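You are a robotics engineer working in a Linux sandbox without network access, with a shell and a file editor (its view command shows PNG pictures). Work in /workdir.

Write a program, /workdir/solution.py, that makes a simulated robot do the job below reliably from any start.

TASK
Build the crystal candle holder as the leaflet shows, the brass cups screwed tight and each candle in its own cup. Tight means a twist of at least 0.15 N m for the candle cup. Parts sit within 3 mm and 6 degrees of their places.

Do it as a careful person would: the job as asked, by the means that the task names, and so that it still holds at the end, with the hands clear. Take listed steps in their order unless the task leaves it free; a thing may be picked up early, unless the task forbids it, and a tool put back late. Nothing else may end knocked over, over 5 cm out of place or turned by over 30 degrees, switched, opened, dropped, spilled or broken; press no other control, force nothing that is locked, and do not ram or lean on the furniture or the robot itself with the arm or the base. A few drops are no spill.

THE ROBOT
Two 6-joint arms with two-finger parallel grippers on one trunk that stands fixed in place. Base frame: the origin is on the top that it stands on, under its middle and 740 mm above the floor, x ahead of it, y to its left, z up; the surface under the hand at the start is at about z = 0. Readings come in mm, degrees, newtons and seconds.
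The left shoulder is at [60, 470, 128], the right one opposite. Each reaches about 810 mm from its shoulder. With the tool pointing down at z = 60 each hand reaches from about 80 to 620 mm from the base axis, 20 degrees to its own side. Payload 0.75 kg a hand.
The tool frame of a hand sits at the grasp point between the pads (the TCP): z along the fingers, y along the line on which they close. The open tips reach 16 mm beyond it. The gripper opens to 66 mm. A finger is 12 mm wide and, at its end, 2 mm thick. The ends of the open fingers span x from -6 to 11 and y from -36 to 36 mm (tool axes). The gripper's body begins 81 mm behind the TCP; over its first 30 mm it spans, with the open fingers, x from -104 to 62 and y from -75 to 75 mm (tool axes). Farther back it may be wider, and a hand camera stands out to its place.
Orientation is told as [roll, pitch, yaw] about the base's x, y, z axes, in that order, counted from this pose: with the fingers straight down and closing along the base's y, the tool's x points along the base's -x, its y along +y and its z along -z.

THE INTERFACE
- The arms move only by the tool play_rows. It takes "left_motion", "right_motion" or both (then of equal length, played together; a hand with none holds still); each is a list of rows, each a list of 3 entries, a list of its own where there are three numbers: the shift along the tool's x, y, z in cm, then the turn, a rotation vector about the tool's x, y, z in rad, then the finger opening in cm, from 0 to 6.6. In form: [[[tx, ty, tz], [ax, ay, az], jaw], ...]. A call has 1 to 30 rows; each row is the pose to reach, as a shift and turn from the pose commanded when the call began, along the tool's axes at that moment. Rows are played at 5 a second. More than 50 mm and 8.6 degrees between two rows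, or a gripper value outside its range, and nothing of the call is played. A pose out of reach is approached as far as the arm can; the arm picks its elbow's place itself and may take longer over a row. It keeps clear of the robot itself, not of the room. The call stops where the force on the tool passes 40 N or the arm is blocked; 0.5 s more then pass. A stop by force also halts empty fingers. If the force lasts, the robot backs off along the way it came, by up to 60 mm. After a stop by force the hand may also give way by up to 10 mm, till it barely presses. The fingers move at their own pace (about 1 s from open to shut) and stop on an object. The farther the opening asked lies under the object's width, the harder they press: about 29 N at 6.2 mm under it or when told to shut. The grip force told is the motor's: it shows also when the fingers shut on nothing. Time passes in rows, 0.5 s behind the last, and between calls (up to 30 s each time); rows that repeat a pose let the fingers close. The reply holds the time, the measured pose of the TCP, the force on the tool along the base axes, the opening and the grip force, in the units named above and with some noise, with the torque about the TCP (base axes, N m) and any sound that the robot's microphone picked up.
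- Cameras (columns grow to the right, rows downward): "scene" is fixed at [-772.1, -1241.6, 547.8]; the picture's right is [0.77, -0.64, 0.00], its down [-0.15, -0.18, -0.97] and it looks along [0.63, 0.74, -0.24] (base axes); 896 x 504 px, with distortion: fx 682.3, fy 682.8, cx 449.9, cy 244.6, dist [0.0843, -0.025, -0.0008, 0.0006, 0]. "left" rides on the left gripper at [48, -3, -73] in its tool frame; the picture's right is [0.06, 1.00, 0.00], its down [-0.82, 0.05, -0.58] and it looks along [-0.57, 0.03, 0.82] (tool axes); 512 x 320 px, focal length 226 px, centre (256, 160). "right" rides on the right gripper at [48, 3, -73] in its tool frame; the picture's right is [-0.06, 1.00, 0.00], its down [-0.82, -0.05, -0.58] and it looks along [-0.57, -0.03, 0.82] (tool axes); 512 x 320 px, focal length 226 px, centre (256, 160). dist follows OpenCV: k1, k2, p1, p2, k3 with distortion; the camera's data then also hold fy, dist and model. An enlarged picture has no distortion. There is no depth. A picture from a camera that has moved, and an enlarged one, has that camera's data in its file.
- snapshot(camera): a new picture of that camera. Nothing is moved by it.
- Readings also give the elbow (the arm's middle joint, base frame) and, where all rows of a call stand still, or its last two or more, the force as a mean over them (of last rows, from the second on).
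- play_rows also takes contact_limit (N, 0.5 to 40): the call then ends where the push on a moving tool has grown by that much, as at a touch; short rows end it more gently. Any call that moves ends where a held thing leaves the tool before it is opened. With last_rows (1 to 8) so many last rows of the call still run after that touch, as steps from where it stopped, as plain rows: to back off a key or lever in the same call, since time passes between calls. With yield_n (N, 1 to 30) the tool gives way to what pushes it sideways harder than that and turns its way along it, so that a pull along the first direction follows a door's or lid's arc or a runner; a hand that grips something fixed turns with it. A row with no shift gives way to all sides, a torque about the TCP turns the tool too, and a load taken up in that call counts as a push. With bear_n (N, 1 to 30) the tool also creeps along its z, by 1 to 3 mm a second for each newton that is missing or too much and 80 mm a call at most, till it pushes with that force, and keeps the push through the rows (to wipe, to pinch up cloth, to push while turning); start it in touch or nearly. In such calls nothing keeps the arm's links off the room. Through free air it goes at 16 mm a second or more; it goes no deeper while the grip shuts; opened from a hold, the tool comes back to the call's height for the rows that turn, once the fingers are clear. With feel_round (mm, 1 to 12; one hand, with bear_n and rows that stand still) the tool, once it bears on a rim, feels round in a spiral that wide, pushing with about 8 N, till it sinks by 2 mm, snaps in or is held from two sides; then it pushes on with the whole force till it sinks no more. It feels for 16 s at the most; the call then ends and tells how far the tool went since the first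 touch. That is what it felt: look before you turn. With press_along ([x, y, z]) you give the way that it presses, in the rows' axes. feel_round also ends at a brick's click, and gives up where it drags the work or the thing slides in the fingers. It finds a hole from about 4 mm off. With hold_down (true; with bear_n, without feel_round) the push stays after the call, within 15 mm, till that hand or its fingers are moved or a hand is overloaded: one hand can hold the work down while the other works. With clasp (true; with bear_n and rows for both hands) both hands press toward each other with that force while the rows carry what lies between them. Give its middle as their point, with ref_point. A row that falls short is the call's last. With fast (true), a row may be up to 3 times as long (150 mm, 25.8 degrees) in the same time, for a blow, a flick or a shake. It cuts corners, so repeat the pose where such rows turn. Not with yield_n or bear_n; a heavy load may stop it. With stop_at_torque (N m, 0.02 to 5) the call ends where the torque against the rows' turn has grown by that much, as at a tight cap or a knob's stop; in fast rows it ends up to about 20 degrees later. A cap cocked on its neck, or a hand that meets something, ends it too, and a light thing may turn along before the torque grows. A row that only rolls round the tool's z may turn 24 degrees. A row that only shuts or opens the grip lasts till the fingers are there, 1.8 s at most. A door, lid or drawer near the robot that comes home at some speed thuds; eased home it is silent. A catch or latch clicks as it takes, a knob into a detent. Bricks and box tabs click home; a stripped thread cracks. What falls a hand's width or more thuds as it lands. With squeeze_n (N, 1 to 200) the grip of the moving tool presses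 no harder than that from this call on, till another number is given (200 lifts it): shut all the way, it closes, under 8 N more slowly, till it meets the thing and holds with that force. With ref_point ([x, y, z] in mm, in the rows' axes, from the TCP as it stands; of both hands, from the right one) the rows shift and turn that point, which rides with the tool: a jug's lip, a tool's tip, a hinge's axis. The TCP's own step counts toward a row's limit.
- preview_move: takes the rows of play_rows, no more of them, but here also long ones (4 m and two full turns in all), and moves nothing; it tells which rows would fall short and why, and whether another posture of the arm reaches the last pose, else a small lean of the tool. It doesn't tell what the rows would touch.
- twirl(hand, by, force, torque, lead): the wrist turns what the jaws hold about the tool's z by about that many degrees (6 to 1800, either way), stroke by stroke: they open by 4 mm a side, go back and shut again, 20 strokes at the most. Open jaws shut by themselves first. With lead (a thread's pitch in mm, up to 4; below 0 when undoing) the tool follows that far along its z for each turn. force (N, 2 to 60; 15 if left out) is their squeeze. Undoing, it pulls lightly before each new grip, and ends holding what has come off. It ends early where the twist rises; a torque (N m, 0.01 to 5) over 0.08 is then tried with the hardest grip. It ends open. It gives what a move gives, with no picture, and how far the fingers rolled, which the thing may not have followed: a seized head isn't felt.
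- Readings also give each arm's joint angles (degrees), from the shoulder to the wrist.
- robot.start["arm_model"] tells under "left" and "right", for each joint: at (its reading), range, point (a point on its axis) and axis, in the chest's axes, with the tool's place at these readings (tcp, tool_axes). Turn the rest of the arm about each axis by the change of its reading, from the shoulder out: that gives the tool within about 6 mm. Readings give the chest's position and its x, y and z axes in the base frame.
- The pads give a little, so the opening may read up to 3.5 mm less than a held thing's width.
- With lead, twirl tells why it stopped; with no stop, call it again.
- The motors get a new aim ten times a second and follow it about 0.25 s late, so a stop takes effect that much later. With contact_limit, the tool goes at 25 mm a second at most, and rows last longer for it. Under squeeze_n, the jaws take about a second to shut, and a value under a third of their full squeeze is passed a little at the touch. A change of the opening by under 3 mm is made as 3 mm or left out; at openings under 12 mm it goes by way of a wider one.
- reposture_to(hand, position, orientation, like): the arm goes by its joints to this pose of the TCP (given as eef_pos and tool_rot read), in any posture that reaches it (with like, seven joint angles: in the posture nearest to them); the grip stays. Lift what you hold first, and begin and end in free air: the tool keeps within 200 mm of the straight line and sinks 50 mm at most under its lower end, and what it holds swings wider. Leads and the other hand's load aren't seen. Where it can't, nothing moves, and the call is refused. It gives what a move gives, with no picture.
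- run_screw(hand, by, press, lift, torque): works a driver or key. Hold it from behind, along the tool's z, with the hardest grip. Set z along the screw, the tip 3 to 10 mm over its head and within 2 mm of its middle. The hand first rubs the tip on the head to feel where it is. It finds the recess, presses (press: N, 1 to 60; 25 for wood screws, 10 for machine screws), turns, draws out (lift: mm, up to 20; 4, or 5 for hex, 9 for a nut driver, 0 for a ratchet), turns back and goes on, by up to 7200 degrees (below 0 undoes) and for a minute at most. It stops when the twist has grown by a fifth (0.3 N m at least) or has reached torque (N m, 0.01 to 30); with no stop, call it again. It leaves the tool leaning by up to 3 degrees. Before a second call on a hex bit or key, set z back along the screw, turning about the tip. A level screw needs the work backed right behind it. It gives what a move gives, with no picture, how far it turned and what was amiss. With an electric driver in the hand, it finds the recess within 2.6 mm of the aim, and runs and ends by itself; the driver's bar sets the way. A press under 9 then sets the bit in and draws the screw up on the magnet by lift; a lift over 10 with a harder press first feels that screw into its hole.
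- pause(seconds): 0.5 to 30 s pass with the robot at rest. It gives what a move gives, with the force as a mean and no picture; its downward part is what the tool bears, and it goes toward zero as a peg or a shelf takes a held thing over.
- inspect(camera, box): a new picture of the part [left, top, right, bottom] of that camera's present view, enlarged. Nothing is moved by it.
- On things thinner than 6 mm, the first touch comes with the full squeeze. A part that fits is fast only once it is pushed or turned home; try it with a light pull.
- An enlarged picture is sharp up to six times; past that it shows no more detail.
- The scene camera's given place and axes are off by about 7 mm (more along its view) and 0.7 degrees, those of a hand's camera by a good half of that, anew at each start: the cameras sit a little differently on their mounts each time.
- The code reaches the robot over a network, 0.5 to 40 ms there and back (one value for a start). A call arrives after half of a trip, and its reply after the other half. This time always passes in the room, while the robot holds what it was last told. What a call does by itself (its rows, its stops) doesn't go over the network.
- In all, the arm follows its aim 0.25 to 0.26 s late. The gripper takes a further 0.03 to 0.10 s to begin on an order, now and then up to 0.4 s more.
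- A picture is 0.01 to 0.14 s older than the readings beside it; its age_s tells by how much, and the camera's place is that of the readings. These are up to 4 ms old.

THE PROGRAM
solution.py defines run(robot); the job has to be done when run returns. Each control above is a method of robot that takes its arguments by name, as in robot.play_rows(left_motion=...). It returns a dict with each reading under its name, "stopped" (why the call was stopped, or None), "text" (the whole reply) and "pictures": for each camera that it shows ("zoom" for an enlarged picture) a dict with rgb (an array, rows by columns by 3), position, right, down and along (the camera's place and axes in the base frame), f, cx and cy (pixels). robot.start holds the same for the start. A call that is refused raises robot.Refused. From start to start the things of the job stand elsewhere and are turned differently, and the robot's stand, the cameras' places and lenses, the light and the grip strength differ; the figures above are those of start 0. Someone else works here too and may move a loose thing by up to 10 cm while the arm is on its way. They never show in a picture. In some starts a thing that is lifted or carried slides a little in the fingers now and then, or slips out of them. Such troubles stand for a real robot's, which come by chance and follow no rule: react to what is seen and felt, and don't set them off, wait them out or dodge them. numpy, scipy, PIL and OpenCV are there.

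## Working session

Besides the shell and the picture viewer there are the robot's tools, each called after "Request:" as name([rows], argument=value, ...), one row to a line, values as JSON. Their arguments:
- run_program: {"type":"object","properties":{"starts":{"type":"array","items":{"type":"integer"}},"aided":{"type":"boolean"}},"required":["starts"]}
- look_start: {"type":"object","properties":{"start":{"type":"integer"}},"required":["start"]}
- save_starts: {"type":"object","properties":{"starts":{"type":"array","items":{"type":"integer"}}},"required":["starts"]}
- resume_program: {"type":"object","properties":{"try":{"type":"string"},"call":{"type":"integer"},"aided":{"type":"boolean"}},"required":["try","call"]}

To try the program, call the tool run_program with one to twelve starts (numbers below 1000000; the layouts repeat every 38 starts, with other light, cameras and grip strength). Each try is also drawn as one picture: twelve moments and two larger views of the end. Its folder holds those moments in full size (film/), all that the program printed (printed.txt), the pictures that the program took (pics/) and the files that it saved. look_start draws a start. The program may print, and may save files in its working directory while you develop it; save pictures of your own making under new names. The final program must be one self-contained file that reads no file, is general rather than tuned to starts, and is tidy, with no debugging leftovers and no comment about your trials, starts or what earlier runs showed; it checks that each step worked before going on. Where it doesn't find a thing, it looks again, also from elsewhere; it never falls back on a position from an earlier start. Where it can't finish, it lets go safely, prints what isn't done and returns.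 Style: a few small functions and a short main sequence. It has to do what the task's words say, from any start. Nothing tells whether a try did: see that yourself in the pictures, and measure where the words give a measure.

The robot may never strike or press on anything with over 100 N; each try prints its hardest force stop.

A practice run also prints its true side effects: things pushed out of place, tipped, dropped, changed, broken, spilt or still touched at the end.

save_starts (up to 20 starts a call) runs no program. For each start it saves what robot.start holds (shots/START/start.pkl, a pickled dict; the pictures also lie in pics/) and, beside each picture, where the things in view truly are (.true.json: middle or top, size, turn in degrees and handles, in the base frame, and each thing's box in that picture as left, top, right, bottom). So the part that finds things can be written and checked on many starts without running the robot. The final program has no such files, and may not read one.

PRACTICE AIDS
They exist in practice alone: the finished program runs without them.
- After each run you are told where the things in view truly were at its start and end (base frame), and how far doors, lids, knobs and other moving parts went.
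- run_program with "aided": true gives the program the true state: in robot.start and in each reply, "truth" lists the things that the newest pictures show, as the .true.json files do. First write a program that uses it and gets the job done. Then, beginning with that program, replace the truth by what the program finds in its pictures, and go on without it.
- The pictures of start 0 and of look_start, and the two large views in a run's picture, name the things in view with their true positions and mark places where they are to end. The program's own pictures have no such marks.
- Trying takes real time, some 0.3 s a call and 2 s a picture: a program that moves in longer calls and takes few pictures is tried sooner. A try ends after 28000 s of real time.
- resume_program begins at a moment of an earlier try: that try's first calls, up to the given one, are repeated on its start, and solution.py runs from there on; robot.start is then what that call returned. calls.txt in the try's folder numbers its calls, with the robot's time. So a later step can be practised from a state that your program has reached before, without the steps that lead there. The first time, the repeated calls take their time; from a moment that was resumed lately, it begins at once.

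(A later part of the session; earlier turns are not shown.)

Request:
run_program(starts=[269,252,304,305,306,308])

```text
start 269: the program ran to its end; ended at 1576 s after 1306 calls; force stops 0; side effects: none; picture: runs/045_start269/film.png
truly, at the start (base frame, mm): crystal ball middle [121.0, 138.0, 28.0], turned 132.0 degrees; crystal ball middle [290.0, 280.0, 28.0], turned 91.0 degrees; drip dish middle [182.0, -206.0, 16.0], turned 130.0 degrees; green candle middle [120.0, -57.0, 59.0], turned -90.0 degrees; crystal ball middle [125.0, 332.0, 28.0], turned -23.0 degrees; spool spacer middle [129.0, 52.0, 16.0], turned 171.0 degrees; crystal ball middle [-65.0, 207.0, 19.0], turned -147.0 degrees; spool spacer middle [360.0, 267.0, 12.0], turned -86.0 degrees; crystal ball middle [197.0, 392.0, 19.0], turned 106.0 degrees; drip dish middle [67.0, -275.0, 12.0], turned -80.0 degrees; cream candle middle [120.0, -102.0, 59.0], turned -90.0 degrees; crystal ball middle [377.0, 401.0, 19.0], turned -30.0 degrees; drip dish middle [377.0, -264.0, 7.0], turned 159.0 degrees; pink candle middle [120.0, -12.0, 59.0], turned -90.0 degrees; candle cup middle [5.0, -123.0, 17.0], turned 169.0 degrees; candle cup middle [143.0, -317.0, 15.0], turned -4.0 degrees
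truly, at the end (base frame, mm): crystal ball middle [250.0, 25.0, 62.0], turned 122.0 degrees; spool spacer middle [250.0, 25.0, 88.0], turned -28.0 degrees; crystal ball middle [250.0, -74.0, 62.0], turned 46.0 degrees; drip dish middle [250.0, 126.0, 140.0], turned -133.0 degrees; green candle middle [250.0, 126.0, 201.0], turned 14.0 degrees; crystal ball middle [250.0, 26.0, 166.0], turned -109.0 degrees; spool spacer middle [250.0, 125.0, 88.0], turned 150.0 degrees; crystal ball middle [250.0, 26.0, 114.0], turned -132.0 degrees; spool spacer middle [250.0, 26.0, 140.0], turned 29.0 degrees; crystal ball middle [250.0, 125.0, 114.0], turned 136.0 degrees; drip dish middle [250.0, 25.0, 192.0], turned -137.0 degrees; cream candle middle [250.0, 26.0, 253.0], turned 30.0 degrees; crystal ball middle [250.0, 125.0, 62.0], turned -148.0 degrees; drip dish middle [250.0, -74.0, 88.0], turned -177.0 degrees; pink candle middle [250.0, -75.0, 149.0], turned -6.0 degrees; candle cup middle [250.0, 126.0, 158.0], turned 169.0 degrees
the left arm was stopped: stopped in row 5 (left hand): the held thing left the tool; the commanded pose is now the measured one

start 252: the program ran to its end; ended at 1389 s after 1101 calls; force stops 0; side effects: none; picture: runs/045_start252/film.png
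truly, at the start (base frame, mm): crystal ball middle [107.0, 135.0, 19.0], turned -51.0 degrees; spool spacer middle [279.0, 265.0, 16.0], turned -106.0 degrees; crystal ball middle [261.0, 442.0, 19.0], turned -32.0 degrees; drip dish middle [406.0, -133.0, 16.0], turned 53.0 degrees; green candle middle [220.0, -7.0, 59.0], turned -90.0 degrees; crystal ball middle [204.0, 101.0, 28.0], turned -83.0 degrees; crystal ball middle [244.0, 173.0, 28.0], turned 126.0 degrees; spool spacer middle [489.0, 407.0, 7.0], turned 15.0 degrees; crystal ball middle [421.0, 347.0, 28.0], turned -91.0 degrees; drip dish middle [555.0, -241.0, 7.0], turned -129.0 degrees; cream candle middle [220.0, -52.0, 59.0], turned -90.0 degrees; crystal ball middle [237.0, 332.0, 28.0], turned 51.0 degrees; drip dish middle [174.0, -239.0, 14.0], turned 133.0 degrees; pink candle middle [220.0, 38.0, 59.0], turned -90.0 degrees; candle cup middle [74.0, -84.0, 17.0], turned 53.0 degrees; candle cup middle [389.0, -231.0, 26.0], turned -171.0 degrees
truly, at the end (base frame, mm): crystal ball middle [352.0, 74.0, 166.0], turned -66.0 degrees; spool spacer middle [353.0, 174.0, 88.0], turned -145.0 degrees; crystal ball middle [352.0, 74.0, 114.0], turned 42.0 degrees; drip dish middle [353.0, 173.0, 140.0], turned 160.0 degrees; green candle middle [353.0, 174.0, 201.0], turned 10.0 degrees; crystal ball middle [351.0, -26.0, 62.0], turned -29.0 degrees; spool spacer middle [352.0, 73.0, 88.0], turned 168.0 degrees; crystal ball middle [352.0, 74.0, 62.0], turned 127.0 degrees; spool spacer middle [352.0, 73.0, 140.0], turned 4.0 degrees; crystal ball middle [352.0, 174.0, 114.0], turned -107.0 degrees; drip dish middle [351.0, -26.0, 88.0], turned -124.0 degrees; cream candle middle [352.0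, 74.0, 253.0], turned -120.0 degrees; crystal ball middle [352.0, 174.0, 62.0], turned 177.0 degrees; drip dish middle [352.0, 74.0, 192.0], turned 8.0 degrees; pink candle middle [351.0, -26.0, 149.0], turned -75.0 degrees; candle cup middle [352.0, 174.0, 158.0], turned 178.0 degrees

start 304: the program ran to its end; ended at 1939 s after 2147 calls; force stops 0; side effects: none; picture: runs/045_start304/film.png
truly, at the start (base frame, mm): crystal ball middle [378.0, 244.0, 28.0], turned 121.0 degrees; spool spacer middle [167.0, 204.0, 12.0], turned -165.0 degrees; crystal ball middle [91.0, 61.0, 19.0], turned -144.0 degrees; drip dish middle [273.0, -185.0, 16.0], turned -32.0 degrees; green candle middle [220.0, -57.0, 59.0], turned -90.0 degrees; crystal ball middle [236.0, 424.0, 19.0], turned -102.0 degrees; spool spacer middle [207.0, 141.0, 16.0], turned -25.0 degrees; crystal ball middle [109.0, 229.0, 19.0], turned 178.0 degrees; spool spacer middle [363.0, 337.0, 16.0], turned 49.0 degrees; crystal ball middle [87.0, 342.0, 19.0], turned -40.0 degrees; drip dish middle [256.0, -278.0, 16.0], turned 173.0 degrees; cream candle middle [220.0, -102.0, 59.0], turned -90.0 degrees; crystal ball middle [433.0, 376.0, 19.0], turned -125.0 degrees; drip dish middle [359.0, -174.0, 16.0], turned -83.0 degrees; pink candle middle [220.0, -12.0, 59.0], turned -90.0 degrees; candle cup middle [104.0, -140.0, 17.0], turned -51.0 degrees
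truly, at the end (base frame, mm): crystal ball middle [351.0, 124.0, 62.0], turned -164.0 degrees; crystal ball middle [351.0, -75.0, 62.0], turned 52.0 degrees; drip dish middle [350.0, 25.0, 192.0], turned -122.0 degrees; green candle middle [220.0, -57.0, 59.0], turned -90.0 degrees; crystal ball middle [351.0, 124.0, 114.0], turned -147.0 degrees; crystal ball middle [351.0, 24.0, 114.0], turned -63.0 degrees; crystal ball middle [351.0, 24.0, 166.0], turned -160.0 degrees; drip dish middle [351.0, -75.0, 88.0], turned 121.0 degrees; cream candle middle [220.0, -102.0, 59.0], turned -90.0 degrees; crystal ball middle [351.0, 24.0, 62.0], turned -106.0 degrees; drip dish middle [351.0, 124.0, 140.0], turned -179.0 degrees; pink candle middle [220.0, -12.0, 59.0], turned -90.0 degrees; candle cup middle [351.0, -75.0, 106.0], turned 76.0 degrees; candle cup middle [351.0, 125.0, 158.0], turned -126.0 degrees; candle cup middle [414.0, -321.0, 15.0], turned 173.0 degrees
the right arm was stopped: stopped in row 5 (right hand): the held thing left the tool; the commanded pose is now the measured one
a cup is not where it was seen
a cup is not where it was seen
a cup is not where it was seen
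a cup is not where it was seen
a cup is not where it was seen
no cup could be taken
the cup could not be put on the tall rod
Not done: cup on the tall rod, candle on the short rod, candle on the medium rod, candle on the tall rod

start 305: the program ran to its end; ended at 1521 s after 1305 calls; force stops 0; side effects: none; picture: runs/045_start305/film.png
truly, at the start (base frame, mm): crystal ball middle [55.0, 173.0, 19.0], turned 112.0 degrees; spool spacer middle [271.0, 75.0, 16.0], turned 57.0 degrees; crystal ball middle [206.0, 282.0, 28.0], turned -75.0 degrees; drip dish middle [306.0, -297.0, 13.0], turned -178.0 degrees; green candle middle [220.0, -57.0, 59.0], turned -90.0 degrees; crystal ball middle [374.0, 389.0, 19.0], turned 140.0 degrees; spool spacer middle [333.0, -160.0, 16.0], turned -48.0 degrees; crystal ball middle [290.0, 266.0, 28.0], turned -47.0 degrees; spool spacer middle [247.0, 174.0, 16.0], turned -108.0 degrees; crystal ball middle [117.0, 318.0, 19.0], turned 21.0 degrees; drip dish middle [26.0, -127.0, 7.0], turned 124.0 degrees; cream candle middle [220.0, -102.0, 59.0], turned -90.0 degrees; crystal ball middle [512.0, 296.0, 19.0], turned 0.0 degrees; drip dish middle [441.0, -340.0, 7.0], turned 143.0 degrees; pink candle middle [220.0, -12.0, 59.0], turned -90.0 degrees; candle cup middle [274.0, -182.0, 26.0], turned 113.0 degrees
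truly, at the end (base frame, mm): crystal ball middle [351.0, 25.0, 114.0], turned 76.0 degrees; spool spacer middle [350.0, 125.0, 88.0], turned -43.0 degrees; crystal ball middle [351.0, 125.0, 114.0], turned -90.0 degrees; drip dish middle [350.0, 26.0, 192.0], turned -4.0 degrees; green candle middle [350.0, 125.0, 201.0], turned 11.0 degrees; crystal ball middle [351.0, -75.0, 62.0], turned -165.0 degrees; spool spacer middle [350.0, 26.0, 140.0], turned -73.0 degrees; crystal ball middle [350.0, 125.0, 62.0], turned 98.0 degrees; spool spacer middle [351.0, 25.0, 88.0], turned -138.0 degrees; crystal ball middle [351.0, 25.0, 166.0], turned -49.0 degrees; drip dish middle [350.0, 126.0, 140.0], turned -91.0 degrees; cream candle middle [350.0, 25.0, 253.0], turned 15.0 degrees; crystal ball middle [350.0, 25.0, 62.0], turned 84.0 degrees; drip dish middle [350.0, -74.0, 88.0], turned 13.0 degrees; pink candle middle [351.0, -74.0, 149.0], turned 165.0 degrees; candle cup middle [350.0, -75.0, 106.0], turned -117.0 degrees
the cup is not in its place

start 306: the program ran to its end; ended at 1515 s after 1283 calls; force stops 0; side effects: none; picture: runs/045_start306/film.png
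truly, at the start (base frame, mm): crystal ball middle [104.0, 321.0, 19.0], turned -178.0 degrees; spool spacer middle [276.0, 341.0, 16.0], turned 63.0 degrees; crystal ball middle [467.0, 441.0, 19.0], turned -48.0 degrees; drip dish middle [317.0, -215.0, 16.0], turned -124.0 degrees; green candle middle [220.0, -7.0, 59.0], turned -90.0 degrees; crystal ball middle [287.0, 470.0, 19.0], turned 86.0 degrees; spool spacer middle [84.0, 97.0, 7.0], turned 39.0 degrees; crystal ball middle [388.0, 274.0, 28.0], turned -167.0 degrees; spool spacer middle [257.0, 106.0, 16.0], turned 115.0 degrees; crystal ball middle [390.0, 355.0, 28.0], turned -90.0 degrees; drip dish middle [116.0, -66.0, 7.0], turned 55.0 degrees; cream candle middle [220.0, -52.0, 59.0], turned -90.0 degrees; crystal ball middle [508.0, 341.0, 19.0], turned 173.0 degrees; drip dish middle [400.0, -130.0, 16.0], turned -90.0 degrees; pink candle middle [220.0, 38.0, 59.0], turned -90.0 degrees; candle cup middle [235.0, -127.0, 26.0], turned -60.0 degrees
truly, at the end (base frame, mm): crystal ball middle [351.0, 174.0, 114.0], turned -88.0 degrees; spool spacer middle [350.0, 74.0, 88.0], turned -178.0 degrees; crystal ball middle [350.0, 74.0, 114.0], turned 47.0 degrees; drip dish middle [350.0, 174.0, 140.0], turned 176.0 degrees; green candle middle [350.0, 175.0, 201.0], turned 10.0 degrees; crystal ball middle [350.0, -25.0, 62.0], turned 40.0 degrees; crystal ball middle [350.0, 174.0, 62.0], turned -43.0 degrees; spool spacer middle [351.0, 174.0, 88.0], turned -15.0 degrees; crystal ball middle [350.0, 74.0, 62.0], turned -40.0 degrees; drip dish middle [350.0, 74.0, 192.0], turned -85.0 degrees; cream candle middle [350.0, 75.0, 253.0], turned -120.0 degrees; crystal ball middle [350.0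, 74.0, 166.0], turned -97.0 degrees; drip dish middle [351.0, -26.0, 88.0], turned -100.0 degrees; pink candle middle [350.0, -26.0, 149.0], turned -75.0 degrees; candle cup middle [350.0, -25.0, 106.0], turned 11.0 degrees; candle cup middle [350.0, 175.0, 158.0], turned -168.0 degrees
a ball is not where it was seen

start 308: the program ran to its end; ended at 1687 s after 1489 calls; force stops 1, the hardest at 40 N; side effects: none; picture: runs/045_start308/film.png
truly, at the start (base frame, mm): crystal ball middle [361.0, 472.0, 19.0], turned -149.0 degrees; spool spacer middle [291.0, 161.0, 16.0], turned -164.0 degrees; crystal ball middle [183.0, 177.0, 19.0], turned -48.0 degrees; drip dish middle [159.0, -124.0, 7.0], turned 92.0 degrees; green candle middle [270.0, -7.0, 59.0], turned -90.0 degrees; crystal ball middle [360.0, 355.0, 28.0], turned -90.0 degrees; spool spacer middle [176.0, 426.0, 7.0], turned -178.0 degrees; crystal ball middle [339.0, 297.0, 28.0], turned 2.0 degrees; spool spacer middle [534.0, 426.0, 7.0], turned 89.0 degrees; crystal ball middle [440.0, 297.0, 28.0], turned -99.0 degrees; drip dish middle [365.0, -130.0, 16.0], turned -90.0 degrees; cream candle middle [270.0, -52.0, 59.0], turned -90.0 degrees; crystal ball middle [86.0, 206.0, 19.0], turned 53.0 degrees; drip dish middle [450.0, -130.0, 16.0], turned -90.0 degrees; pink candle middle [270.0, 38.0, 59.0], turned -90.0 degrees; candle cup middle [301.0, -208.0, 26.0], turned -90.0 degrees
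truly, at the end (base frame, mm): crystal ball middle [400.0, 174.0, 114.0], turned -164.0 degrees; spool spacer middle [401.0, 175.0, 88.0], turned 107.0 degrees; crystal ball middle [400.0, 74.0, 114.0], turned 112.0 degrees; drip dish middle [401.0, 74.0, 192.0], turned 156.0 degrees; green candle middle [401.0, 174.0, 201.0], turned 11.0 degrees; crystal ball middle [401.0, 74.0, 62.0], turned 20.0 degrees; crystal ball middle [400.0, -25.0, 62.0], turned -89.0 degrees; spool spacer middle [401.0, 74.0, 88.0], turned -141.0 degrees; crystal ball middle [401.0, 174.0, 62.0], turned 36.0 degrees; drip dish middle [400.0, 175.0, 140.0], turned -26.0 degrees; cream candle middle [400.0, 74.0, 253.0], turned -103.0 degrees; crystal ball middle [401.0, 74.0, 166.0], turned 23.0 degrees; drip dish middle [401.0, -25.0, 88.0], turned -65.0 degrees; pink candle middle [400.0, -26.0, 149.0], turned -90.0 degrees; candle cup middle [400.0, -26.0, 106.0], turned -21.0 degrees; candle cup middle [401.0, 174.0, 158.0], turned 176.0 degrees
the spool does not go on
the left arm was stopped: stopped in row 1 (left hand): the force on the tool passed its limit at 40 N (the readings are from after the stop); the commanded pose is now the measured one
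```

```bash
cd /workdir; grep -n -v "^    #\|^          err" runs/045_start304/log.txt | sed -n '/STEP cup short/,$p' | cut -c1-190 | grep -v "stock \(green\|cream\|pink\)\|holder" | head -90; ls runs/045_start304/
```

```text
699:STEP cup short call 547 real 785
704:  plan 1.00 right cup [ 108.5 -139.8   16.9] ax [0. 0. 1.] s 0.48 slant 8 -> [354.8 -74.7 109. ]
707:  locate cup [ 108.9 -139.6   16.8] ax [0. 0. 1.] s 0.52 moved [ 0.46  0.23 -0.12]
710:  locate cup [ 108.8 -139.8   17.1] ax [0. 0. 1.] s 0.50 moved [-0.14 -0.14  0.28]
718:  in hand cup [ 0.5 -0.3 13.7] ax [-0.13  0.   -0.99] s 0.46 moved [-0.5  -0.29 -0.08] [ 0.05 -0.26 -0.01] world cup [354.1 -75.2 130. ] ax [ 0.   -0.01  1.  ] s 0.46
736:  seat cup [355.3 -74.6 109.6] ax [-0.  0.  1.] s 0.46 off [0.51 0.16 0.63]
737:  screw [('left', np.float64(0.01), np.float64(5.0), array([ -61.,   51.,   30.,   -1.,   86., -110.])), ('right', np.float64(1.92), np.float64(110.0), array([ 54.,  29.,  70.,  -1.,  83
740:  seat cup [355.  -74.6 109.2] ax [-0. -0.  1.] s 0.51 off [0.23 0.12 3.68]
816:  tighten True
822:  seat cup [355.5 -73.7 105.8] ax [ 0. -0.  1.] s 0.52 off [0.7  1.01 0.27]
823:STEP cup medium call 636 real 1045
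828:  plan 0.76 right cup [ 422.1 -321.2   14.7] ax [-0.05 -1.    0.  ] s 0.39 slant 55 -> [354.6 125.3 161. ]
831:  locate cup [ 422.2 -321.5   14.9] ax [-0.05 -1.    0.  ] s 0.52 moved [ 0.06 -0.32  0.19]
834:  locate cup [ 422.3 -321.7   15.1] ax [-0.05 -1.    0.  ] s 0.49 moved [ 0.1  -0.17  0.19]
843:  !! take: the right arm was stopped: stopped in row 5 (right hand): the held thing left the tool; the commanded pose is now the measured one
844:RECOVER
919:  seat cup [356.4 123.9 152.8] ax [-0.   -0.03  1.  ] s 0.06 off [ 1.61 -1.78 -6.47]
920:  stock cup [ 347.6 -319.7   15.2] ax [-0.04 -1.    0.  ] s 0.36
921:  stock cup [ 419.3 -320.4   14.8] ax [-0.01 -1.    0.  ] s 0.22
929:  plan 0.72 right cup [ 419.3 -320.4   14.8] ax [-0.01 -1.    0.  ] s 0.22 slant 55 -> [354.8 125.6 161. ]
932:  !! locate: 
933:  !! take: 
934:  plan 0.72 right cup [ 347.6 -319.7   15.2] ax [-0.04 -1.    0.  ] s 0.36 slant 55 -> [354.8 125.6 161. ]
937:  locate cup [ 347.7 -320.    15.4] ax [-0.04 -1.    0.  ] s 0.53 moved [ 0.09 -0.39  0.2 ]
940:  locate cup [ 347.7 -320.1   15.4] ax [-0.04 -1.    0.  ] s 0.52 moved [ 0.03 -0.08  0.08]
950:  in hand cup [-2.2 -0.3 14.8] ax [ 0.82  0.   -0.57] s 0.48 moved [-0.76 -0.3   0.29] [ 0.02 -0.09  0.02] world cup [353.2 125.4 182.9] ax [0. 0. 1.] s 0.48
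978:  seat cup [354.9 125.8 161. ] ax [-0.  0.  1.] s 0.46 off [ 0.06  0.18 -0.01]
979:  screw [('left', np.float64(2.0), np.float64(230.0), array([ -49.,   19.,   75.,   -1.,   88., -115.])), ('right', 0.0, np.float64(0.0), False)]
984:  seat cup [354.7 125.5 160.9] ax [0.   0.01 1.  ] s 0.50 off [-0.09 -0.16  3.36]
1028:  tighten True
1034:  seat cup [355.4 125.  157.1] ax [-0. -0.  1.] s 0.51 off [ 0.59 -0.69 -0.38]
1035:STEP cup tall call 920 real 1440
1042:  plan 0.89 right cup [ 419.1 -328.6   14.8] ax [-0.28 -0.96  0.  ] s 0.23 slant 45 -> [355.1  25.6 213. ]
1045:  !! locate: 
1046:  !! take: 
1047:  plan 0.87 right cup [ 417.  -333.8   14.8] ax [0.5  0.87 0.  ] s 0.24 slant 55 -> [355.1  25.6 213. ]
1051:  !! locate: a cup is not where it was seen
1052:  !! take: a cup is not where it was seen
1053:RECOVER
1125:  seat cup [356.7  29.  210.8] ax [-0.1  -0.08  0.99] s 0.03 off [ 1.4   4.23 -0.42]
1126:  stock cup [ 421.6 -322.6   15.1] ax [-1.    0.02  0.  ] s 0.20
1134:  plan 0.54 right cup [ 421.6 -322.6   15.1] ax [-1.    0.02  0.  ] s 0.20 slant 55 -> [355.3  24.8 213. ]
1137:  locate cup [ 416.  -322.2   15.2] ax [-0.99  0.16  0.  ] s 0.23 moved [-5.67  0.46  0.13]
1142:  !! locate: a cup is not where it was seen
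1143:  !! take: a cup is not where it was seen
1144:RECOVER
1216:  seat cup [358.6  22.  213.5] ax [ 0.03 -0.09  1.  ] s 0.03 off [ 3.25 -2.9   2.21]
1217:  stock cup [ 418.9 -321.1   15.2] ax [ 0.02 -1.    0.  ] s 0.22
1225:  plan 0.76 right cup [ 418.9 -321.1   15.2] ax [ 0.02 -1.    0.  ] s 0.22 slant 45 -> [355.3  24.9 213. ]
1228:  !! locate: 
1229:  !! take: 
1230:  plan 0.48 right cup [ 412.3 -333.2   15. ] ax [ 1.   -0.03  0.  ] s 0.26 slant 55 -> [355.3  24.9 213. ]
1233:  !! locate: a cup is not where it was seen
1234:  !! take: a cup is not where it was seen
1235:RECOVER
1307:  seat cup [355.6  25.  213.6] ax [-0.01  0.03  1.  ] s 0.03 off [0.29 0.31 2.38]
1308:  stock cup [ 421.2 -323.5   14.8] ax [-1.    0.05  0.  ] s 0.20
1316:  plan 0.39 right cup [ 421.2 -323.5   14.8] ax [-1.    0.05  0.  ] s 0.20 slant 75 -> [355.3  24.7 213. ]
1319:  !! locate: 
1320:  !! take: 
1321:  plan 0.45 right cup [ 416.1 -325.3   15.3] ax [ 1.   -0.02  0.  ] s 0.36 slant 55 -> [355.3  24.7 213. ]
1324:  !! locate: 
1325:  !! take: 
1326:  plan 0.79 right cup [ 421.5 -322.8   15.3] ax [-0.08 -1.    0.  ] s 0.26 slant 55 -> [355.3  24.7 213. ]
1329:  !! locate: 
1330:  !! take: 
1331:  plan 0.44 right cup [ 412.7 -333.8   14.4] ax [ 1.   -0.06  0.  ] s 0.30 slant 75 -> [355.3  24.7 213. ]
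1334:  !! locate: 
1335:  !! take: 
1336:  plan 0.53 right cup [ 421.5 -325.6   15.8] ax [-1.    0.06  0.  ] s 0.31 slant 45 -> [355.3  24.7 213. ]
1339:  !! locate: a cup is not where it was seen
1340:  !! take: a cup is not where it was seen
1341:RECOVER
1413:  seat cup [352.9  23.5 215.7] ax [0.02 0.09 1.  ] s 0.04 off [-2.46 -1.29  4.42]
1414:  stock cup [ 421.5 -322.8   14.8] ax [-1.    0.04  0.  ] s 0.22
1422:  plan 0.43 right cup [ 421.5 -322.8   14.8] ax [-1.    0.04  0.  ] s 0.22 slant 55 -> [355.3  24.8 213. ]
1425:  !! locate: 
1426:  !! take: 
1427:  plan 0.55 right cup [ 412.5 -323.3   15. ] ax [-0.97  0.25  0.  ] s 0.21 slant 55 -> [355.3  24.8 213. ]
1430:  locate cup [ 414.9 -322.8   15.3] ax [-0.96  0.26  0.  ] s 0.21 moved [2.41 0.46 0.33]
1433:  !! locate: a cup is not where it was seen
1434:  !! take: a cup is not where it was seen
1435:RECOVER
1507:  seat cup [359.3  25.9 202.6] ax [-0.    0.02  1.  ] s 0.03 off [ 3.98  1.15 -8.66]
1508:  stock cup [ 419.1 -319.6   14.7] ax [ 0.01 -1.    0.  ] s 0.20
1516:  plan 0.69 right cup [ 419.1 -319.6   14.7] ax [ 0.01 -1.    0.  ] s 0.20 slant 55 -> [355.3  24.7 213. ]
1519:  locate cup [ 418.5 -325.3   14.7] ax [-0.04 -1.    0.  ] s 0.28 moved [-0.54 -5.62 -0.05]
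1522:  !! locate: 
1523:  !! take: 
1524:  plan 0.58 right cup [ 418.1 -327.    14.8] ax [0.14 0.99 0.  ] s 0.25 slant 55 -> [355.3  24.7 213. ]
calls.txt
film
film.png
log.txt
looks
pics
printed.txt
solution.py
states
stock1123.pkl
stock1323.pkl
stock843.pkl
survey.pkl
```

```bash
cd /workdir; L=$(grep -n "passed its limit" runs/045_start308/log.txt | head -1 | cut -d: -f1); sed -n "1,$((L+6))p" runs/045_start308/log.txt | grep -v "^          err" | awk '/^STEP/{buf=""} {buf=buf"\n"$0} END{print buf}' | cut -c1-200 | grep -v " pause \| reposture_to " | tail -90
```

```text
    preview left hand would fall short: row 20, 21, 22, 23, 24, 25 (row 20: the arm would meet the robot's body; short by 6.0 mm and 0.0 degrees; no clear posture reaches the last pose from here)
    preview left hand would fall short: row 20, 21, 22, 23, 24, 25 (row 20: the arm would meet the robot's body; short by 6.0 mm and 0.0 degrees; no clear posture reaches the last pose from here)
    preview left hand would fall short: row 20, 21, 22, 23, 24, 25 (row 20: the arm would meet the robot's body; short by 6.0 mm and 0.0 degrees; no clear posture reaches the last pose from here)
    preview left hand would fall short: row 20, 21, 22, 23, 24, 25 (row 20: the arm would meet the robot's body; short by 6.0 mm and 0.0 degrees; no clear posture reaches the last pose from here)
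    preview left hand would fall short: row 20, 21, 22, 23, 24, 25 (row 20: the arm would meet the robot's body; short by 6.0 mm and 0.0 degrees; no clear posture reaches the last pose from here)
    preview left hand would fall short: row 20, 21, 22, 23, 24, 25 (row 20: the arm would meet the robot's body; short by 6.0 mm and 0.0 degrees; no clear posture reaches the last pose from here)
    preview left hand would fall short: row 20, 21, 22, 23, 24, 25 (row 20: the arm would meet the robot's body; short by 6.0 mm and 0.0 degrees; no clear posture reaches the last pose from here)
    preview left hand would fall short: row 20, 21, 22, 23, 24, 25 (row 20: the arm would meet the robot's body; short by 6.0 mm and 0.0 degrees; no clear posture reaches the last pose from here)
    preview left hand would fall short: row 20, 21, 22, 23, 24, 25 (row 20: the arm would meet the robot's body; short by 6.0 mm and 0.0 degrees; no clear posture reaches the last pose from here)
    preview left hand would fall short: row 20, 21, 22, 23, 24, 25 (row 20: the arm would meet the robot's body; short by 15.0 mm and 0.0 degrees; no clear posture reaches the last pose from here)
    preview left hand would fall short: row 20, 21, 22, 23, 24, 25 (row 20: the arm would meet the robot's body; short by 15.0 mm and 0.0 degrees; no clear posture reaches the last pose from here)
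    preview left hand would fall short: row 20, 21, 22, 23, 24, 25 (row 20: the arm would meet the robot's body; short by 15.0 mm and 0.0 degrees; no clear posture reaches the last pose from here)
    preview left hand would fall short: row 20, 21, 22, 23, 24, 25 (row 20: the arm would meet the robot's body; short by 15.0 mm and 0.0 degrees; no clear posture reaches the last pose from here)
    preview left hand would fall short: row 20, 21, 22, 23, 24, 25 (row 20: the arm would meet the robot's body; short by 15.0 mm and 0.0 degrees; no clear posture reaches the last pose from here)
    preview left hand would fall short: row 20, 21, 22, 23, 24, 25 (row 20: the arm would meet the robot's body; short by 15.0 mm and 0.0 degrees; no clear posture reaches the last pose from here)
    preview left hand would fall short: row 20, 21, 22, 23, 24, 25 (row 20: the arm would meet the robot's body; short by 15.0 mm and 0.0 degrees; no clear posture reaches the last pose from here)
    preview left hand would fall short: row 20, 21, 22, 23, 24, 25 (row 20: the arm would meet the robot's body; short by 15.0 mm and 0.0 degrees; no clear posture reaches the last pose from here)
    preview left hand would fall short: row 20, 21, 22, 23, 24, 25 (row 20: the arm would meet the robot's body; short by 15.0 mm and 0.0 degrees; no clear posture reaches the last pose from here)
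    preview left hand would fall short: row 20, 21, 22, 23, 24, 25 (row 20: the arm would meet the robot's body; short by 15.0 mm and 0.0 degrees; no clear posture reaches the last pose from here)
    preview left hand would fall short: row 23, 24, 25 (row 23: the arm would meet the robot's body; short by 17.0 mm and 0.0 degrees; no clear posture reaches the last pose from here)
    preview left hand would fall short: row 22, 23, 24, 25 (row 22: the arm would meet the robot's body; short by 9.0 mm and 0.0 degrees; no clear posture reaches the last pose from here)
    preview left hand would fall short: row 20, 21, 22, 23, 24, 25 (row 20: the arm would meet the robot's body; short by 6.0 mm and 0.0 degrees; no clear posture reaches the last pose from here)
    preview left hand would fall short: row 20, 21, 22, 23, 24, 25 (row 20: the arm would meet the robot's body; short by 15.0 mm and 0.0 degrees; no clear posture reaches the last pose from here)
    preview left hand would fall short: row 19, 20, 21, 22, 23, 24, 25 (row 19: the arm would meet the robot's body; short by 7.0 mm and 0.0 degrees; no clear posture reaches the last pose from here)
    preview left hand would fall short: row 19, 20, 21, 22, 23, 24, 25 (row 19: the arm would meet the robot's body; short by 7.0 mm and 0.0 degrees; no clear posture reaches the last pose from here)
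    preview left hand would fall short: row 19, 20, 21, 22, 23, 24, 25 (row 19: the arm would meet the robot's body; short by 7.0 mm and 0.0 degrees; no clear posture reaches the last pose from here)
    preview left hand would fall short: row 19, 20, 21, 22, 23, 24, 25 (row 19: the arm would meet the robot's body; short by 7.0 mm and 0.0 degrees; no clear posture reaches the last pose from here)
    preview left hand would fall short: row 19, 20, 21, 22, 23, 24, 25 (row 19: the arm would meet the robot's body; short by 7.0 mm and 0.0 degrees; no clear posture reaches the last pose from here)
    preview left hand would fall short: row 19, 20, 21, 22, 23, 24, 25 (row 19: the arm would meet the robot's body; short by 7.0 mm and 0.0 degrees; no clear posture reaches the last pose from here)
    preview left hand would fall short: row 19, 20, 21, 22, 23, 24, 25 (row 19: the arm would meet the robot's body; short by 7.0 mm and 0.0 degrees; no clear posture reaches the last pose from here)
    preview left hand would fall short: row 19, 20, 21, 22, 23, 24, 25 (row 19: the arm would meet the robot's body; short by 7.0 mm and 0.0 degrees; no clear posture reaches the last pose from here)
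    preview left hand would fall short: row 19, 20, 21, 22, 23, 24, 25 (row 19: the arm would meet the robot's body; short by 7.0 mm and 0.0 degrees; no clear posture reaches the last pose from here)
    preview left hand would fall short: row 19, 20, 21, 22, 23, 24, 25 (row 19: the arm would meet the robot's body; short by 7.0 mm and 0.0 degrees; no clear posture reaches the last pose from here)
    preview left hand would fall short: row 23, 24, 25 (row 23: the arm would meet the robot's body; short by 12.0 mm and 0.0 degrees; no clear posture reaches the last pose from here)
    preview left hand would fall short: row 23, 24, 25 (row 23: the arm would meet the robot's body; short by 12.0 mm and 0.0 degrees; no clear posture reaches the last pose from here)
    preview left hand would fall short: row 23, 24, 25 (row 23: the arm would meet the robot's body; short by 12.0 mm and 0.0 degrees; no clear posture reaches the last pose from here)
    preview left hand would fall short: row 23, 24, 25 (row 23: the arm would meet the robot's body; short by 12.0 mm and 0.0 degrees; no clear posture reaches the last pose from here)
    preview left hand would fall short: row 20, 21, 22, 23, 24, 25 (row 20: the arm would meet the robot's body; short by 10.0 mm and 0.0 degrees; no clear posture reaches the last pose from here)
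    preview left hand would fall short: row 17, 18, 19, 20, 21, 22, 23, 24, 25 (row 17: the arm would meet the robot's body; short by 4.0 mm and 0.0 degrees; no clear posture reaches the last pose fro
  plan 0.68 left spool [174.9 423.9   7.2] ax [0. 0. 1.] s 0.39 slant 30 -> [399.   73.4 139.5]
    #453 t531 l play_rows  r11 p[211.8 410.1  76.1] q[-22.  -7. 134.   1.  82.  -2.] F[ 3.2 -1.8 -0.5] M[0.04 0.01 0.05] w39.6 
  locate spool [174.9 424.    7. ] ax [0. 0. 1.] s 0.53 moved [-0.    0.09 -0.22]
    #455 t532 l play_rows  r3 p[192.4 418.7  42.9] q[-21.  -5. 141.   1.  74.  -2.] F[0.9 0.1 1.8] M[-0.04 -0.03 -0.05] w39.6 
  locate spool [174.9 423.8   7.1] ax [0. 0. 1.] s 0.50 moved [ 0.07 -0.18  0.16]
    #457 t534 l play_rows  r4 p[180.8 422.5  22. ] q[-22.  -3. 145.   1.  68.  -1.] F[ 1.6 -1.   1.4] M[0.01 0.06 0.03] w39.6 
    #458 t534 l play_rows  r1 p[180.9 422.2  20.7] q[-22.  -2. 145.   1.  68.  -1.] F[0.8 0.6 2.1] M[ 0.    0.02 -0.08] w39.6 
    #459 t535 l play_rows {'squeeze_n': 200} r1 p[180.9 422.3  20.6] q[-22.  -2. 145.   1.  68.  -2.] F[ 1.4 -1.2  5.1] M[-0.01  0.02 -0.04] w24.2 
    #460 t536 l play_rows  r4 p[179.3 421.5  53.9] q[-22.  -9. 143.   1.  76.  -2.] F[ 1.   0.4 -3.8] M[-0.03 -0.11  0.04] w24.0 
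    #462 t542 l play_rows  r23 p[394.3  73.1 238.9] q[-61.  26.  56.  30.  89. 106.] F[ 2.6 -7.2  0.8] M[ 0.06 -0.03 -0.03] w23.8 
  in hand spool [ 1.1  0.2 16. ] ax [ 0.56 -0.01 -0.83] s 0.28 moved [2.54 0.22 1.3 ] [-0.54 -4.15 -0.33] world spool [403.1  75.1 225.6] ax [0.07 0.03 1.  ] s 0.28
    #464 t547 l play_rows  r3 p[390.5  71.2 229.5] q[-63.  26.  60.  35.  87. 102.] F[ 3.6 -5.7  2.4] M[ 0.03  0.05 -0.03] w23.8 
    #465 t548 l play_rows  r3 p[391.   71.6 227.6] q[-63.  25.  61.  36.  86. 101.] F[ 2.9 -6.2  4.9] M[0.08 0.06 0.02] w23.8 
    #466 t549 l play_rows  r2 p[390.4  71.7 227.5] q[-63.  25.  61.  36.  86. 101.] F[1.2 0.7 3.4] M[-0.07 -0.04 -0.03] w23.8 
    #467 t550 l play_rows  r2 p[390.1  71.5 227.4] q[-63.  26.  61.  36.  86. 101.] F[-1.6  5.5  3.9] M[ 0.01 -0.12  0.05] w23.8 
    #468 t551 l play_rows  r2 p[390.2  71.1 227.4] q[-63.  25.  61.  36.  86. 101.] F[ 0.3 -2.1 11.8] M[ 0.12 -0.01  0.09] w23.8 
    #469 t552 l play_rows  r2 p[390.3  71.  227.5] q[-63.  26.  61.  36.  86. 101.] F[-1.7  1.8  7.4] M[-0.04 -0.13 -0.01] w23.8 
    #470 t553 l play_rows  r2 p[390.2  71.  227.4] q[-63.  26.  61.  36.  86. 101.] F[0.3 0.5 9.5] M[-0.06 -0.1  -0.09] w23.8 
    #471 t554 l play_rows  r2 p[390.2  71.2 227.4] q[-63.  26.  61.  36.  86. 101.] F[-1.8  2.5  9.3] M[-0.07 -0.14  0.01] w23.8 
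    #472 t554 l play_rows  r2 p[390.2  71.2 227.3] q[-63.  26.  61.  36.  86. 101.] F[-1.4  3.5 10.6] M[ 0.03 -0.14 -0.06] w23.8 
    #473 t555 l play_rows  r2 p[390.4  71.  227.4] q[-63.  26.  61.  36.  86. 101.] F[-1.1  1.4 11.8] M[ 0.08 -0.01 -0.03] w23.8 
    #474 t556 l play_rows  r2 p[390.8  70.8 227.2] q[-63.  26.  61.  36.  86. 101.] F[-0.5 -1.6 14.5] M[ 0.1  -0.04 -0.01] w23.8 
    #475 t558 l play_rows  r4 p[391.2  70.9 227.1] q[-63.  25.  61.  36.  85. 101.] F[-0.7 -1.2 15.6] M[ 0.04 -0.08 -0.05] w23.8 
    #476 t559 l play_rows  r5 p[391.6  70.9 226.7] q[-63.  25.  62.  36.  84. 100.] F[ 1.1 -3.6 19.5] M[ 0.09 -0.06 -0.01] w23.8 
    #477 t561 l play_rows  r7 p[401.3  78.3 217.9] q[-62.  25.  63.  37.  84. 100.] F[ 5.1 -4.4 13.1] M[-0.13 -0.08  0.01] w24.0 
FEEL
    #478 t564 l play_rows {'bear_n': 4, 'feel_round': 5, 'press_along': [-0.5768747052718687, 0.023920175891642834, 0.8164823326948399]} r1 p[404.1  87.  196.9] q[-61.  27.  65.  36.  84. 100.] F[-0.7
  !! put: the spool does not go on
RECOVER
    #483 t568 l play_rows  r3 p[403.8  87.7 209.4] q[-61.  27.  62.  36.  86. 101.] F[-1.5  2.2 -2.8] M[-0.07  0.02  0.02] w23.8 
  in hand spool [ 1.9  0.2 16.4] ax [ 0.61 -0.01 -0.79] s 0.26 moved [ 0.79 -0.01  0.41] [-0.09 -3.64 -0.02] world spool [413.9  91.3 196.9] ax [ 0.08 -0.02  1.  ] s 0.26
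    #486 t579 l play_rows  r30 p[160.8 204.7 314.2] q[-68. -16.  90.  -0. 100. -79.] F[-0.1  1.6 -2.1] M[-0.03 -0.04 -0.03] w23.8 
    #487 t582 l play_rows  r14 p[161.4   9.1  37.2] q[-70.  17. 115. -54.  25. -97.] F[-0.1 -1.1  1.8] M[ 0.   -0.01 -0.09] w23.8 
  in hand spool [ 1.5  0.4 17. ] ax [ 0.6  -0.01 -0.8 ] s 0.21 moved [-0.34  0.23  0.59] [0.15 1.13 0.1 ] world spool [158.1  -2.1  24.7] ax [-0.01  0.03  1.  ] s 0.21
    #489 t586 l play_rows  r3 p[162.9  11.9  26. ] q[-70.  18. 115. -54.  25. -97.] F[-1.6  3.1  0.6] M[-0.01  0.05 -0.04] w23.8 
    #490 t587 l play_rows  r2 p[163.6  10.3  24.6] q[-69.  19. 115. -55.  25. -97.] F[-2.4  4.9  5.2] M[ 0.04 -0.04  0.03] w23.8 
    #491 t588 l play_rows  r2 p[163.8   9.5  24.5] q[-69.  19. 115. -56.  25. -96.] F[-1.1  2.3  5.1] M[0.   0.03 0.03] w23.8 
    #492 t589 l play_rows  r2 p[163.9   9.3  24.5] q[-69.  19. 115. -55.  25. -97.] F[-1.7  1.3  6. ] M[-0.13  0.03  0.02] w23.8 
    #493 t590 l play_rows  r2 p[163.9   9.   24.5] q[-69.  19. 115. -55.  25. -97.] F[0.  2.8 8.9] M[-0.01  0.08 -0.03] w23.8 
    #494 t590 l play_rows  r2 p[164.1   8.8  24.6] q[-69.  19. 115. -55.  25. -96.] F[0.3 1.9 9.4] M[ 0.01  0.09 -0.02] w23.8 
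    #495 t591 l play_rows  r2 p[164.    8.5  24.6] q[-70.  19. 115. -56.  24. -96.] F[ 0.6  0.7 11.6] M[-0.07  0.09 -0.09] w23.8 
    #496 t592 l play_rows  r2 p[164.2   8.9  24.5] q[-70.  19. 115. -55.  24. -97.] F[-0.2 -1.  11.6] M[-0.22  0.07 -0.03] w23.8 
    #497 t593 l play_rows  r2 p[164.2   9.5  24.1] q[-70.  19. 115. -55.  24. -96.] F[ 0.4 -2.2 10.4] M[-0.21 -0.02  0.09] w23.8 
    #498 t594 l play_rows  r1 p[164.2   9.7  24.1] q[-69.  19. 115. -55.  24. -96.] F[ 0.6 -1.6 10.8] M[-0.26 -0.03  0.01] w23.8 
    #499 t595 l play_rows  r1 p[164.2   9.9  24.1] q[-69.  19. 115. -55.  25. -96.] F[ 0.3 -2.1 12.3] M[-0.15 -0.04  0.03] w23.8 
    #500 t595 l play_rows  r1 p[164.2   9.7  24.1] q[-69.  19. 115. -56.  25. -96.] F[-0.2  4.9 18.4] M[ 0.01  0.09 -0.02] w23.8 
    #501 t596 l play_rows  r1 p[164.2   9.3  24. ] q[-69.  19. 115. -56.  25. -96.] F[-1.1  8.6 20.1] M[ 0.01  0.14 -0.09] w23.8 
    #502 t597 l play_rows  r1 p[163.9   7.7  23.5] q[-69.  19. 115. -58.  24. -94.] F[-1.3  6.8 20.2] M[ 0.03  0.12 -0.1 ] w24.0 
    #503 t598 l play_rows  r1 p[163.6   6.6  23. ] q[-70.  19. 115. -58.  24. -94.] F[ 0.1  4.2 18.7] M[-0.03  0.18 -0.01] w23.8 
    #504 t598 l play_rows  r1 p[166.3   9.6  14.9] q[-69.  20. 115. -58.  23. -94.] F[-0.9 -0.2  0. ] M[0.   0.   0.06] w30.8 ['stops so far: 1, the hardest at 40 N', 'stopped in row 1 (left hand): th
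  !! put: the left arm was stopped: stopped in row 1 (left hand): the force on the tool passed its limit at 40 N (the readings are from after the stop); the commanded pose is now the measured one
```

```bash
cd /workdir; cat vl.py vh.py; ls runs/045_start304/looks | tail -32; ls runs/045_start308/looks | sed -n '25,45p'; cat src/d_shape.py
```

```text
from dev import *
ims=[]
for f in sys.argv[1:]:
    D=load(f); p=D['pics'][-1]; part=D['part']; pics=D['pics']
    a=refit(part,pics,2); b=examine([part.shape],part.centre[:2],D['mat'],pics,reach=10,step=0.7)
    last=lambda s:agreement([s],pics[-1:],np.zeros((1,6)),0.1)[0]
    print(f[-16:],'refit',pp(a),'last %.2f'%last(a),'\n   examine',pp(b),'last %.2f'%last(b))
    ims+=[bgr(p),draw(p,[max(a,b,key=merit)],fing=True)]
cv2.imwrite('v/m.png',np.vstack([np.hstack([cv2.resize(i,(640,400)) for i in ims[k:k+2]]) for k in range(0,len(ims),2)]))
from dev import *
ims=[]
for f in sys.argv[1:]:
    D=load(f); p=D['pics'][-1]
    parts=[D[k].moved(p.tool) for k in('out',) if k in D] if 'hand' in f else [D.get('out') or D['part']]
    ims+=[bgr(p),draw(p,parts,fing=True)]
cv2.imwrite('v/m.png',np.vstack([np.hstack([cv2.resize(i,(800,500)) for i in ims[k:k+2]]) for k in range(0,len(ims),2)]))
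0575_seat.pkl
0636_seat.pkl
0643_locate.pkl
0645_locate.pkl
0850_locate.pkl
0853_locate.pkl
0855_locate.pkl
0862_hand.pkl
0877_seat.pkl
0882_seat.pkl
0920_seat.pkl
0929_locate.pkl
0933_locate.pkl
1130_locate.pkl
1133_locate.pkl
1330_locate.pkl
1333_locate.pkl
1530_locate.pkl
1533_locate.pkl
1536_locate.pkl
1539_locate.pkl
1542_locate.pkl
1739_locate.pkl
1742_locate.pkl
1744_locate.pkl
1941_locate.pkl
1943_locate.pkl
1946_locate.pkl
1949_locate.pkl
1952_locate.pkl
1955_locate.pkl
1957_locate.pkl
0350_locate.pkl
0352_locate.pkl
0358_hand.pkl
0377_seat.pkl
0454_locate.pkl
0456_locate.pkl
0463_hand.pkl
0484_hand.pkl
0488_hand.pkl
0703_locate.pkl
0705_locate.pkl
0716_hand.pkl
0727_seat.pkl
0734_locate.pkl
0736_locate.pkl
0744_hand.pkl
0756_seat.pkl
0763_locate.pkl
0765_locate.pkl
0774_hand.pkl
0784_seat.pkl
# ---------------------------------------------------------------- the parts, and fitting them to pictures

class Shape:
    """A solid of revolution. Its outline (radius, height) runs from the top's inside round to the bottom's."""

    def __init__(self, name, outline, smooth=False):
        self.name, self.outline, self.smooth = name, np.array(outline, float), smooth
        self.radius, self.top = self.outline.max(0)
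        self.bottom = self.outline[:, 1].min()
        self.solid = np.zeros((int((self.top - self.bottom) * 4) + 4, int(self.radius * 4) + 3), np.uint8)
        cv2.fillPoly(self.solid, [np.round(self.cell(*self.outline.T)).astype(np.int32)], 1)
        self.solid = cv2.erode(self.solid, np.ones((3, 3)))

    def cell(self, r, z):
        return np.stack([r, z - self.bottom + 0.25], axis=-1) * 4

    def hides(self, points, eye):
        """Which of these points the solid hides from the eye (all in its own axes)."""
        way = points[:, None] + unit(eye - points)[:, None] * np.linspace(0.8, 7.5, 28)[:, None] ** 2
        cells = np.round(self.cell(norm(way[..., :2], axis=-1), way[..., 2])).astype(int)
        cells = np.clip(cells, 0, np.array(self.solid.shape[::-1]) - 1)
        return self.solid[cells[..., 1], cells[..., 0]].any(1)

    @functools.cache
    def contour(self, distance, elevation):
        """Points on the edges seen from an eye in the x-z plane, each with the edge's direction (n by 6)."""
        return self.edges(distance * np.array([np.cos(elevation), 0, np.sin(elevation)]))

    def edges(self, eye):
        pieces = [flanks(a, b, eye) for a, b in itertools.pairwise(self.outline) if b[1] < a[1]]
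        for i in np.nonzero(self.outline[:, 0])[0]:
            circle = ring(*self.outline[i])
            if self.smooth:
                upper, lower = (faces(circle, *self.outline[j:j + 2], eye) for j in (i - 1, i))
                circle = circle[upper != lower]
            pieces.append(circle)
        edges = np.concatenate(pieces)
        edges = edges[~self.hides(edges[:, :3], eye)]
        sights = unit(edges[:, :3] - eye) * norm(eye)
        return edges[~np.tril(norm(sights[:, None] - sights, axis=-1) < 0.9, -1).any(1)]  # coinciding edges count once


class Ball(Shape):
    """A glass ball with two flats and a bore: its silhouette and the bore are what shows."""

    def edges(self, eye):
        near, a = self.radius / norm(eye), np.linspace(0, 2 * np.pi, 120, endpoint=False)[:, None]
        outward = np.cos(a) * Y + np.sin(a) * np.cross(unit(eye), Y)
        circle = np.c_[self.radius * (near * unit(eye) + np.sqrt(1 - near ** 2) * outward),
                       np.cross(unit(eye), outward)]
        flats = np.r_[ring(*self.outline[0]), ring(*self.outline[-1])]
        rims = (np.sign(flats[:, 2]) * eye[2] > self.top) != (flats[:, :3] @ eye > self.radius ** 2)
        return np.r_[circle[np.abs(circle[:, 2]) < self.top], flats[rims], flanks((3.6, 18), (3.6, -18), eye),
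                     ring(4.6, self.top), ring(4.6, self.bottom)]


class Planted(Shape):
    """A candle whose foot is hidden in the rack or in a cup."""

    def edges(self, eye):
        edges = np.r_[super().edges(eye), ring(*self.outline[1])]
        return edges[edges[:, 2] > -20]


def ring(r, z):
    a = np.linspace(0, 2 * np.pi, int(np.clip(3 * r, 12, 60)), endpoint=False)
    return np.c_[r * np.cos(a), r * np.sin(a), z + 0 * a, -np.sin(a), np.cos(a), 0 * a]


def faces(circle, a, b, eye):
    """Where on this circle the cone from outline point a to b is turned toward the eye."""
    normals = (a[1] - b[1]) * unit(circle[:, :3] * [1, 1, 0]) + (b[0] - a[0]) * UP
    return (normals * (eye - circle[:, :3])).sum(1) > 0


def flanks(a, b, eye):
    """The two straight silhouette lines of the cone from outline point a to b."""
    cosine = (a[0] + (b[0] - a[0]) * (eye[2] - a[1]) / (b[1] - a[1])) / (eye[0] + 1e-9)
    if abs(cosine) >= 1:
        return np.zeros((0, 6))
    start, end = (np.array([r * cosine, r * np.sqrt(1 - cosine ** 2), z]) for r, z in (a, b))
    count = int(norm(np.cross(end - start, unit(eye))) / 2 + 0.5)
    line = np.c_[np.linspace(start, end, 2 * count + 1)[1::2], np.tile(unit(end - start), (count, 1))]
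    return np.r_[line, line * [1, -1, 1, 1, -1, 1]]


BALL = Ball("ball", [(12, 19), (22.5, 0), (12, -19)])
SPOOL = Shape("spool", [(3.6, 6), (4.6, 7), (12, 7), (13, 4), (10.2, 2.4), (10.2, -2.4), (13, -4), (12, -7),
                        (4.6, -7), (3.6, -6)])
DISH = Shape("dish", [(3.6, 0), (4.6, 1), (21, 1), (25.5, 7), (27, 7), (27, 1.5), (13, -5), (12, -7),
                      (4.6, -7), (3.6, -6)])
CUP = Shape("cup", [(0, -2), (11.2, -2), (11.2, 15.5), (12.4, 17), (14.9, 17), (14.9, -5), (10.6, -17),
                    (4.5, -17), (3.3, -15.8), (0, -9)])
CANDLE = Shape("candle", [(0, 45), (2.7, 45), (9.7, 37.3), (10.6, 4), (10.6, -43.5), (9.5, -45), (0, -45)], smooth=True)
SYMMETRIC = (BALL, SPOOL)  # the same either way up
PLANTED = Planted("candle", CANDLE.outline, smooth=True)
COLLAR = Shape("collar", [(3, 0), (14.5, 0), (14.5, -2), (12, -6), (19, -10.5), (19, -14), (0, -14)])
RODS = {name: Shape("rod", [(0, 0), (2.2, 0), (3, -0.8), (3, -length), (0, -length)])
        for name, length in dict(medium=107, tall=159, short=55).items()}


class Part:
    """A shape at a place."""

    def __init__(self, shape, centre, axis=UP, score=0.0):
        self.shape, self.centre, self.axis, self.score = shape, np.array(centre, float), axis, score

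    def moved(self, T):
        return Part(self.shape, apply(T, self.centre), T[:3, :3] @ self.axis, self.score)

    def nudged(self, step):
        """Shifted by the first three numbers and turned by the last three."""
        return Part(self.shape, self.centre + step[:3], turn(step[3:]) @ self.axis)

    def contour(self, eye):
        sight = eye - self.centre
        level = unit(sight - sight @ self.axis * self.axis + 1e-3 * across(self.axis)[0])
        axes = np.array([level, np.cross(self.axis, level), self.axis])
        elevation = np.round((np.pi / 2 - angle(sight, self.axis)) / 0.04) * 0.04
        edges = self.shape.contour(np.exp(np.round(np.log(norm(sight)) * 8) / 8), elevation)
        return self.centre + edges[:, :3] @ axes, edges[:, 3:] @ axes


def agreement(parts, pictures, steps, blur):
    """How well the pictures' edges follow the parts' (0 to 1) after each of these small common steps."""
    total, count = np.zeros(len(steps)), 0
    middle = np.mean([part.centre for part in parts], axis=0)
    for picture in pictures:
        points, alongs = (np.concatenate(v) for v in zip(*(part.contour(picture.eye) for part in parts)))
        shown = picture.shows(points)
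        if shown.sum() < 8:
            continue
        points, alongs = points[shown], alongs[shown]
        pixels = picture.project(points)
        direction = unit(picture.project(points + 0.1 * alongs) - pixels) @ [1, 1j]
        motions = np.r_[np.repeat(np.eye(3)[:, None], len(points), 1), np.cross(np.eye(3)[:, None], points - middle)]
        slopes = (picture.project(points + 1e-3 * motions) - pixels) / 1e-3
        places = pixels + np.tensordot(steps, slopes, 1)
        edges = picture.edges_at(places, blur * np.median(norm(slopes[:3], axis=-1).max(0)))
        total -= (edges @ np.conj(direction) ** 2).real
        count += len(points)
    return total / max(count, 30)


def outermost(parts, pictures, steps, blur):
    """Agreement for glass close by, which shows rings inside its outline too, but none outside it."""
    nearer = np.r_[2.5 * unit(pictures[0].eye - parts[0].centre), 0, 0, 0]
    outside = np.maximum(0, agreement(parts, pictures, steps + nearer, blur)) if blur < 0.25 else 0
    return agreement(parts, pictures, steps, blur) - outside


def fit(parts, pictures, spread, measure=agreement, rounds=12, finest=0.1):
    """Move the parts together, by about the spread (6 by n) at most, until they match the pictures."""
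    random, spread = np.random.default_rng(0), np.atleast_2d(spread)
    reach = max(part.shape.radius for part in parts)
    done, width = np.zeros(len(spread)), np.eye(len(spread))
    for _ in range(rounds):
        tries = random.normal(size=(300, len(spread))) @ width
        steps = tries @ spread
        blur = max(finest, 0.3 * (steps * np.r_[1, 1, 1, np.full(3, reach)]).std(0).max())
        scores = measure(parts, pictures, steps, blur)
        scores -= 0.005 * scores.max() * norm(done + tries, axis=1) ** 2
        best = tries[np.argsort(-scores)[:20]]
        done += best.mean(0)
        width = np.linalg.cholesky(0.8 * np.atleast_2d(np.cov(best.T)) + 0.2 * width.T @ width).T
        step, middle = best.mean(0) @ spread, np.mean([part.centre for part in parts], axis=0)
        move = frame(middle + step[:3] - turn(step[3:]) @ middle, turn(step[3:]))
        parts = [part.moved(move) for part in parts]
    for part in parts:
        part.score = measure([part], pictures, np.zeros((1, 6)), finest)[0]
    return parts


def fit_part(part, pictures, spread):
    """Fit a single part. Of a standing candle only the upper half counts."""
    shape = PLANTED if part.shape is CANDLE and part.axis[2] == 1 else part.shape
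    seen = fit([Part(shape, part.centre, part.axis)], pictures, spread)[0]
    return Part(part.shape, seen.centre, seen.axis, seen.score)


def freedom(shift, tilt=0.0, axis=UP):
    """A spread for `fit`: shifts along x, y and z, and tilts of the axis."""
    rows = np.r_[np.c_[np.diag(np.broadcast_to(shift, 3)), np.zeros((3, 3))],
                 np.c_[np.zeros((2, 3)), tilt * np.array(across(axis))]]
    return rows[rows.any(1)]
```

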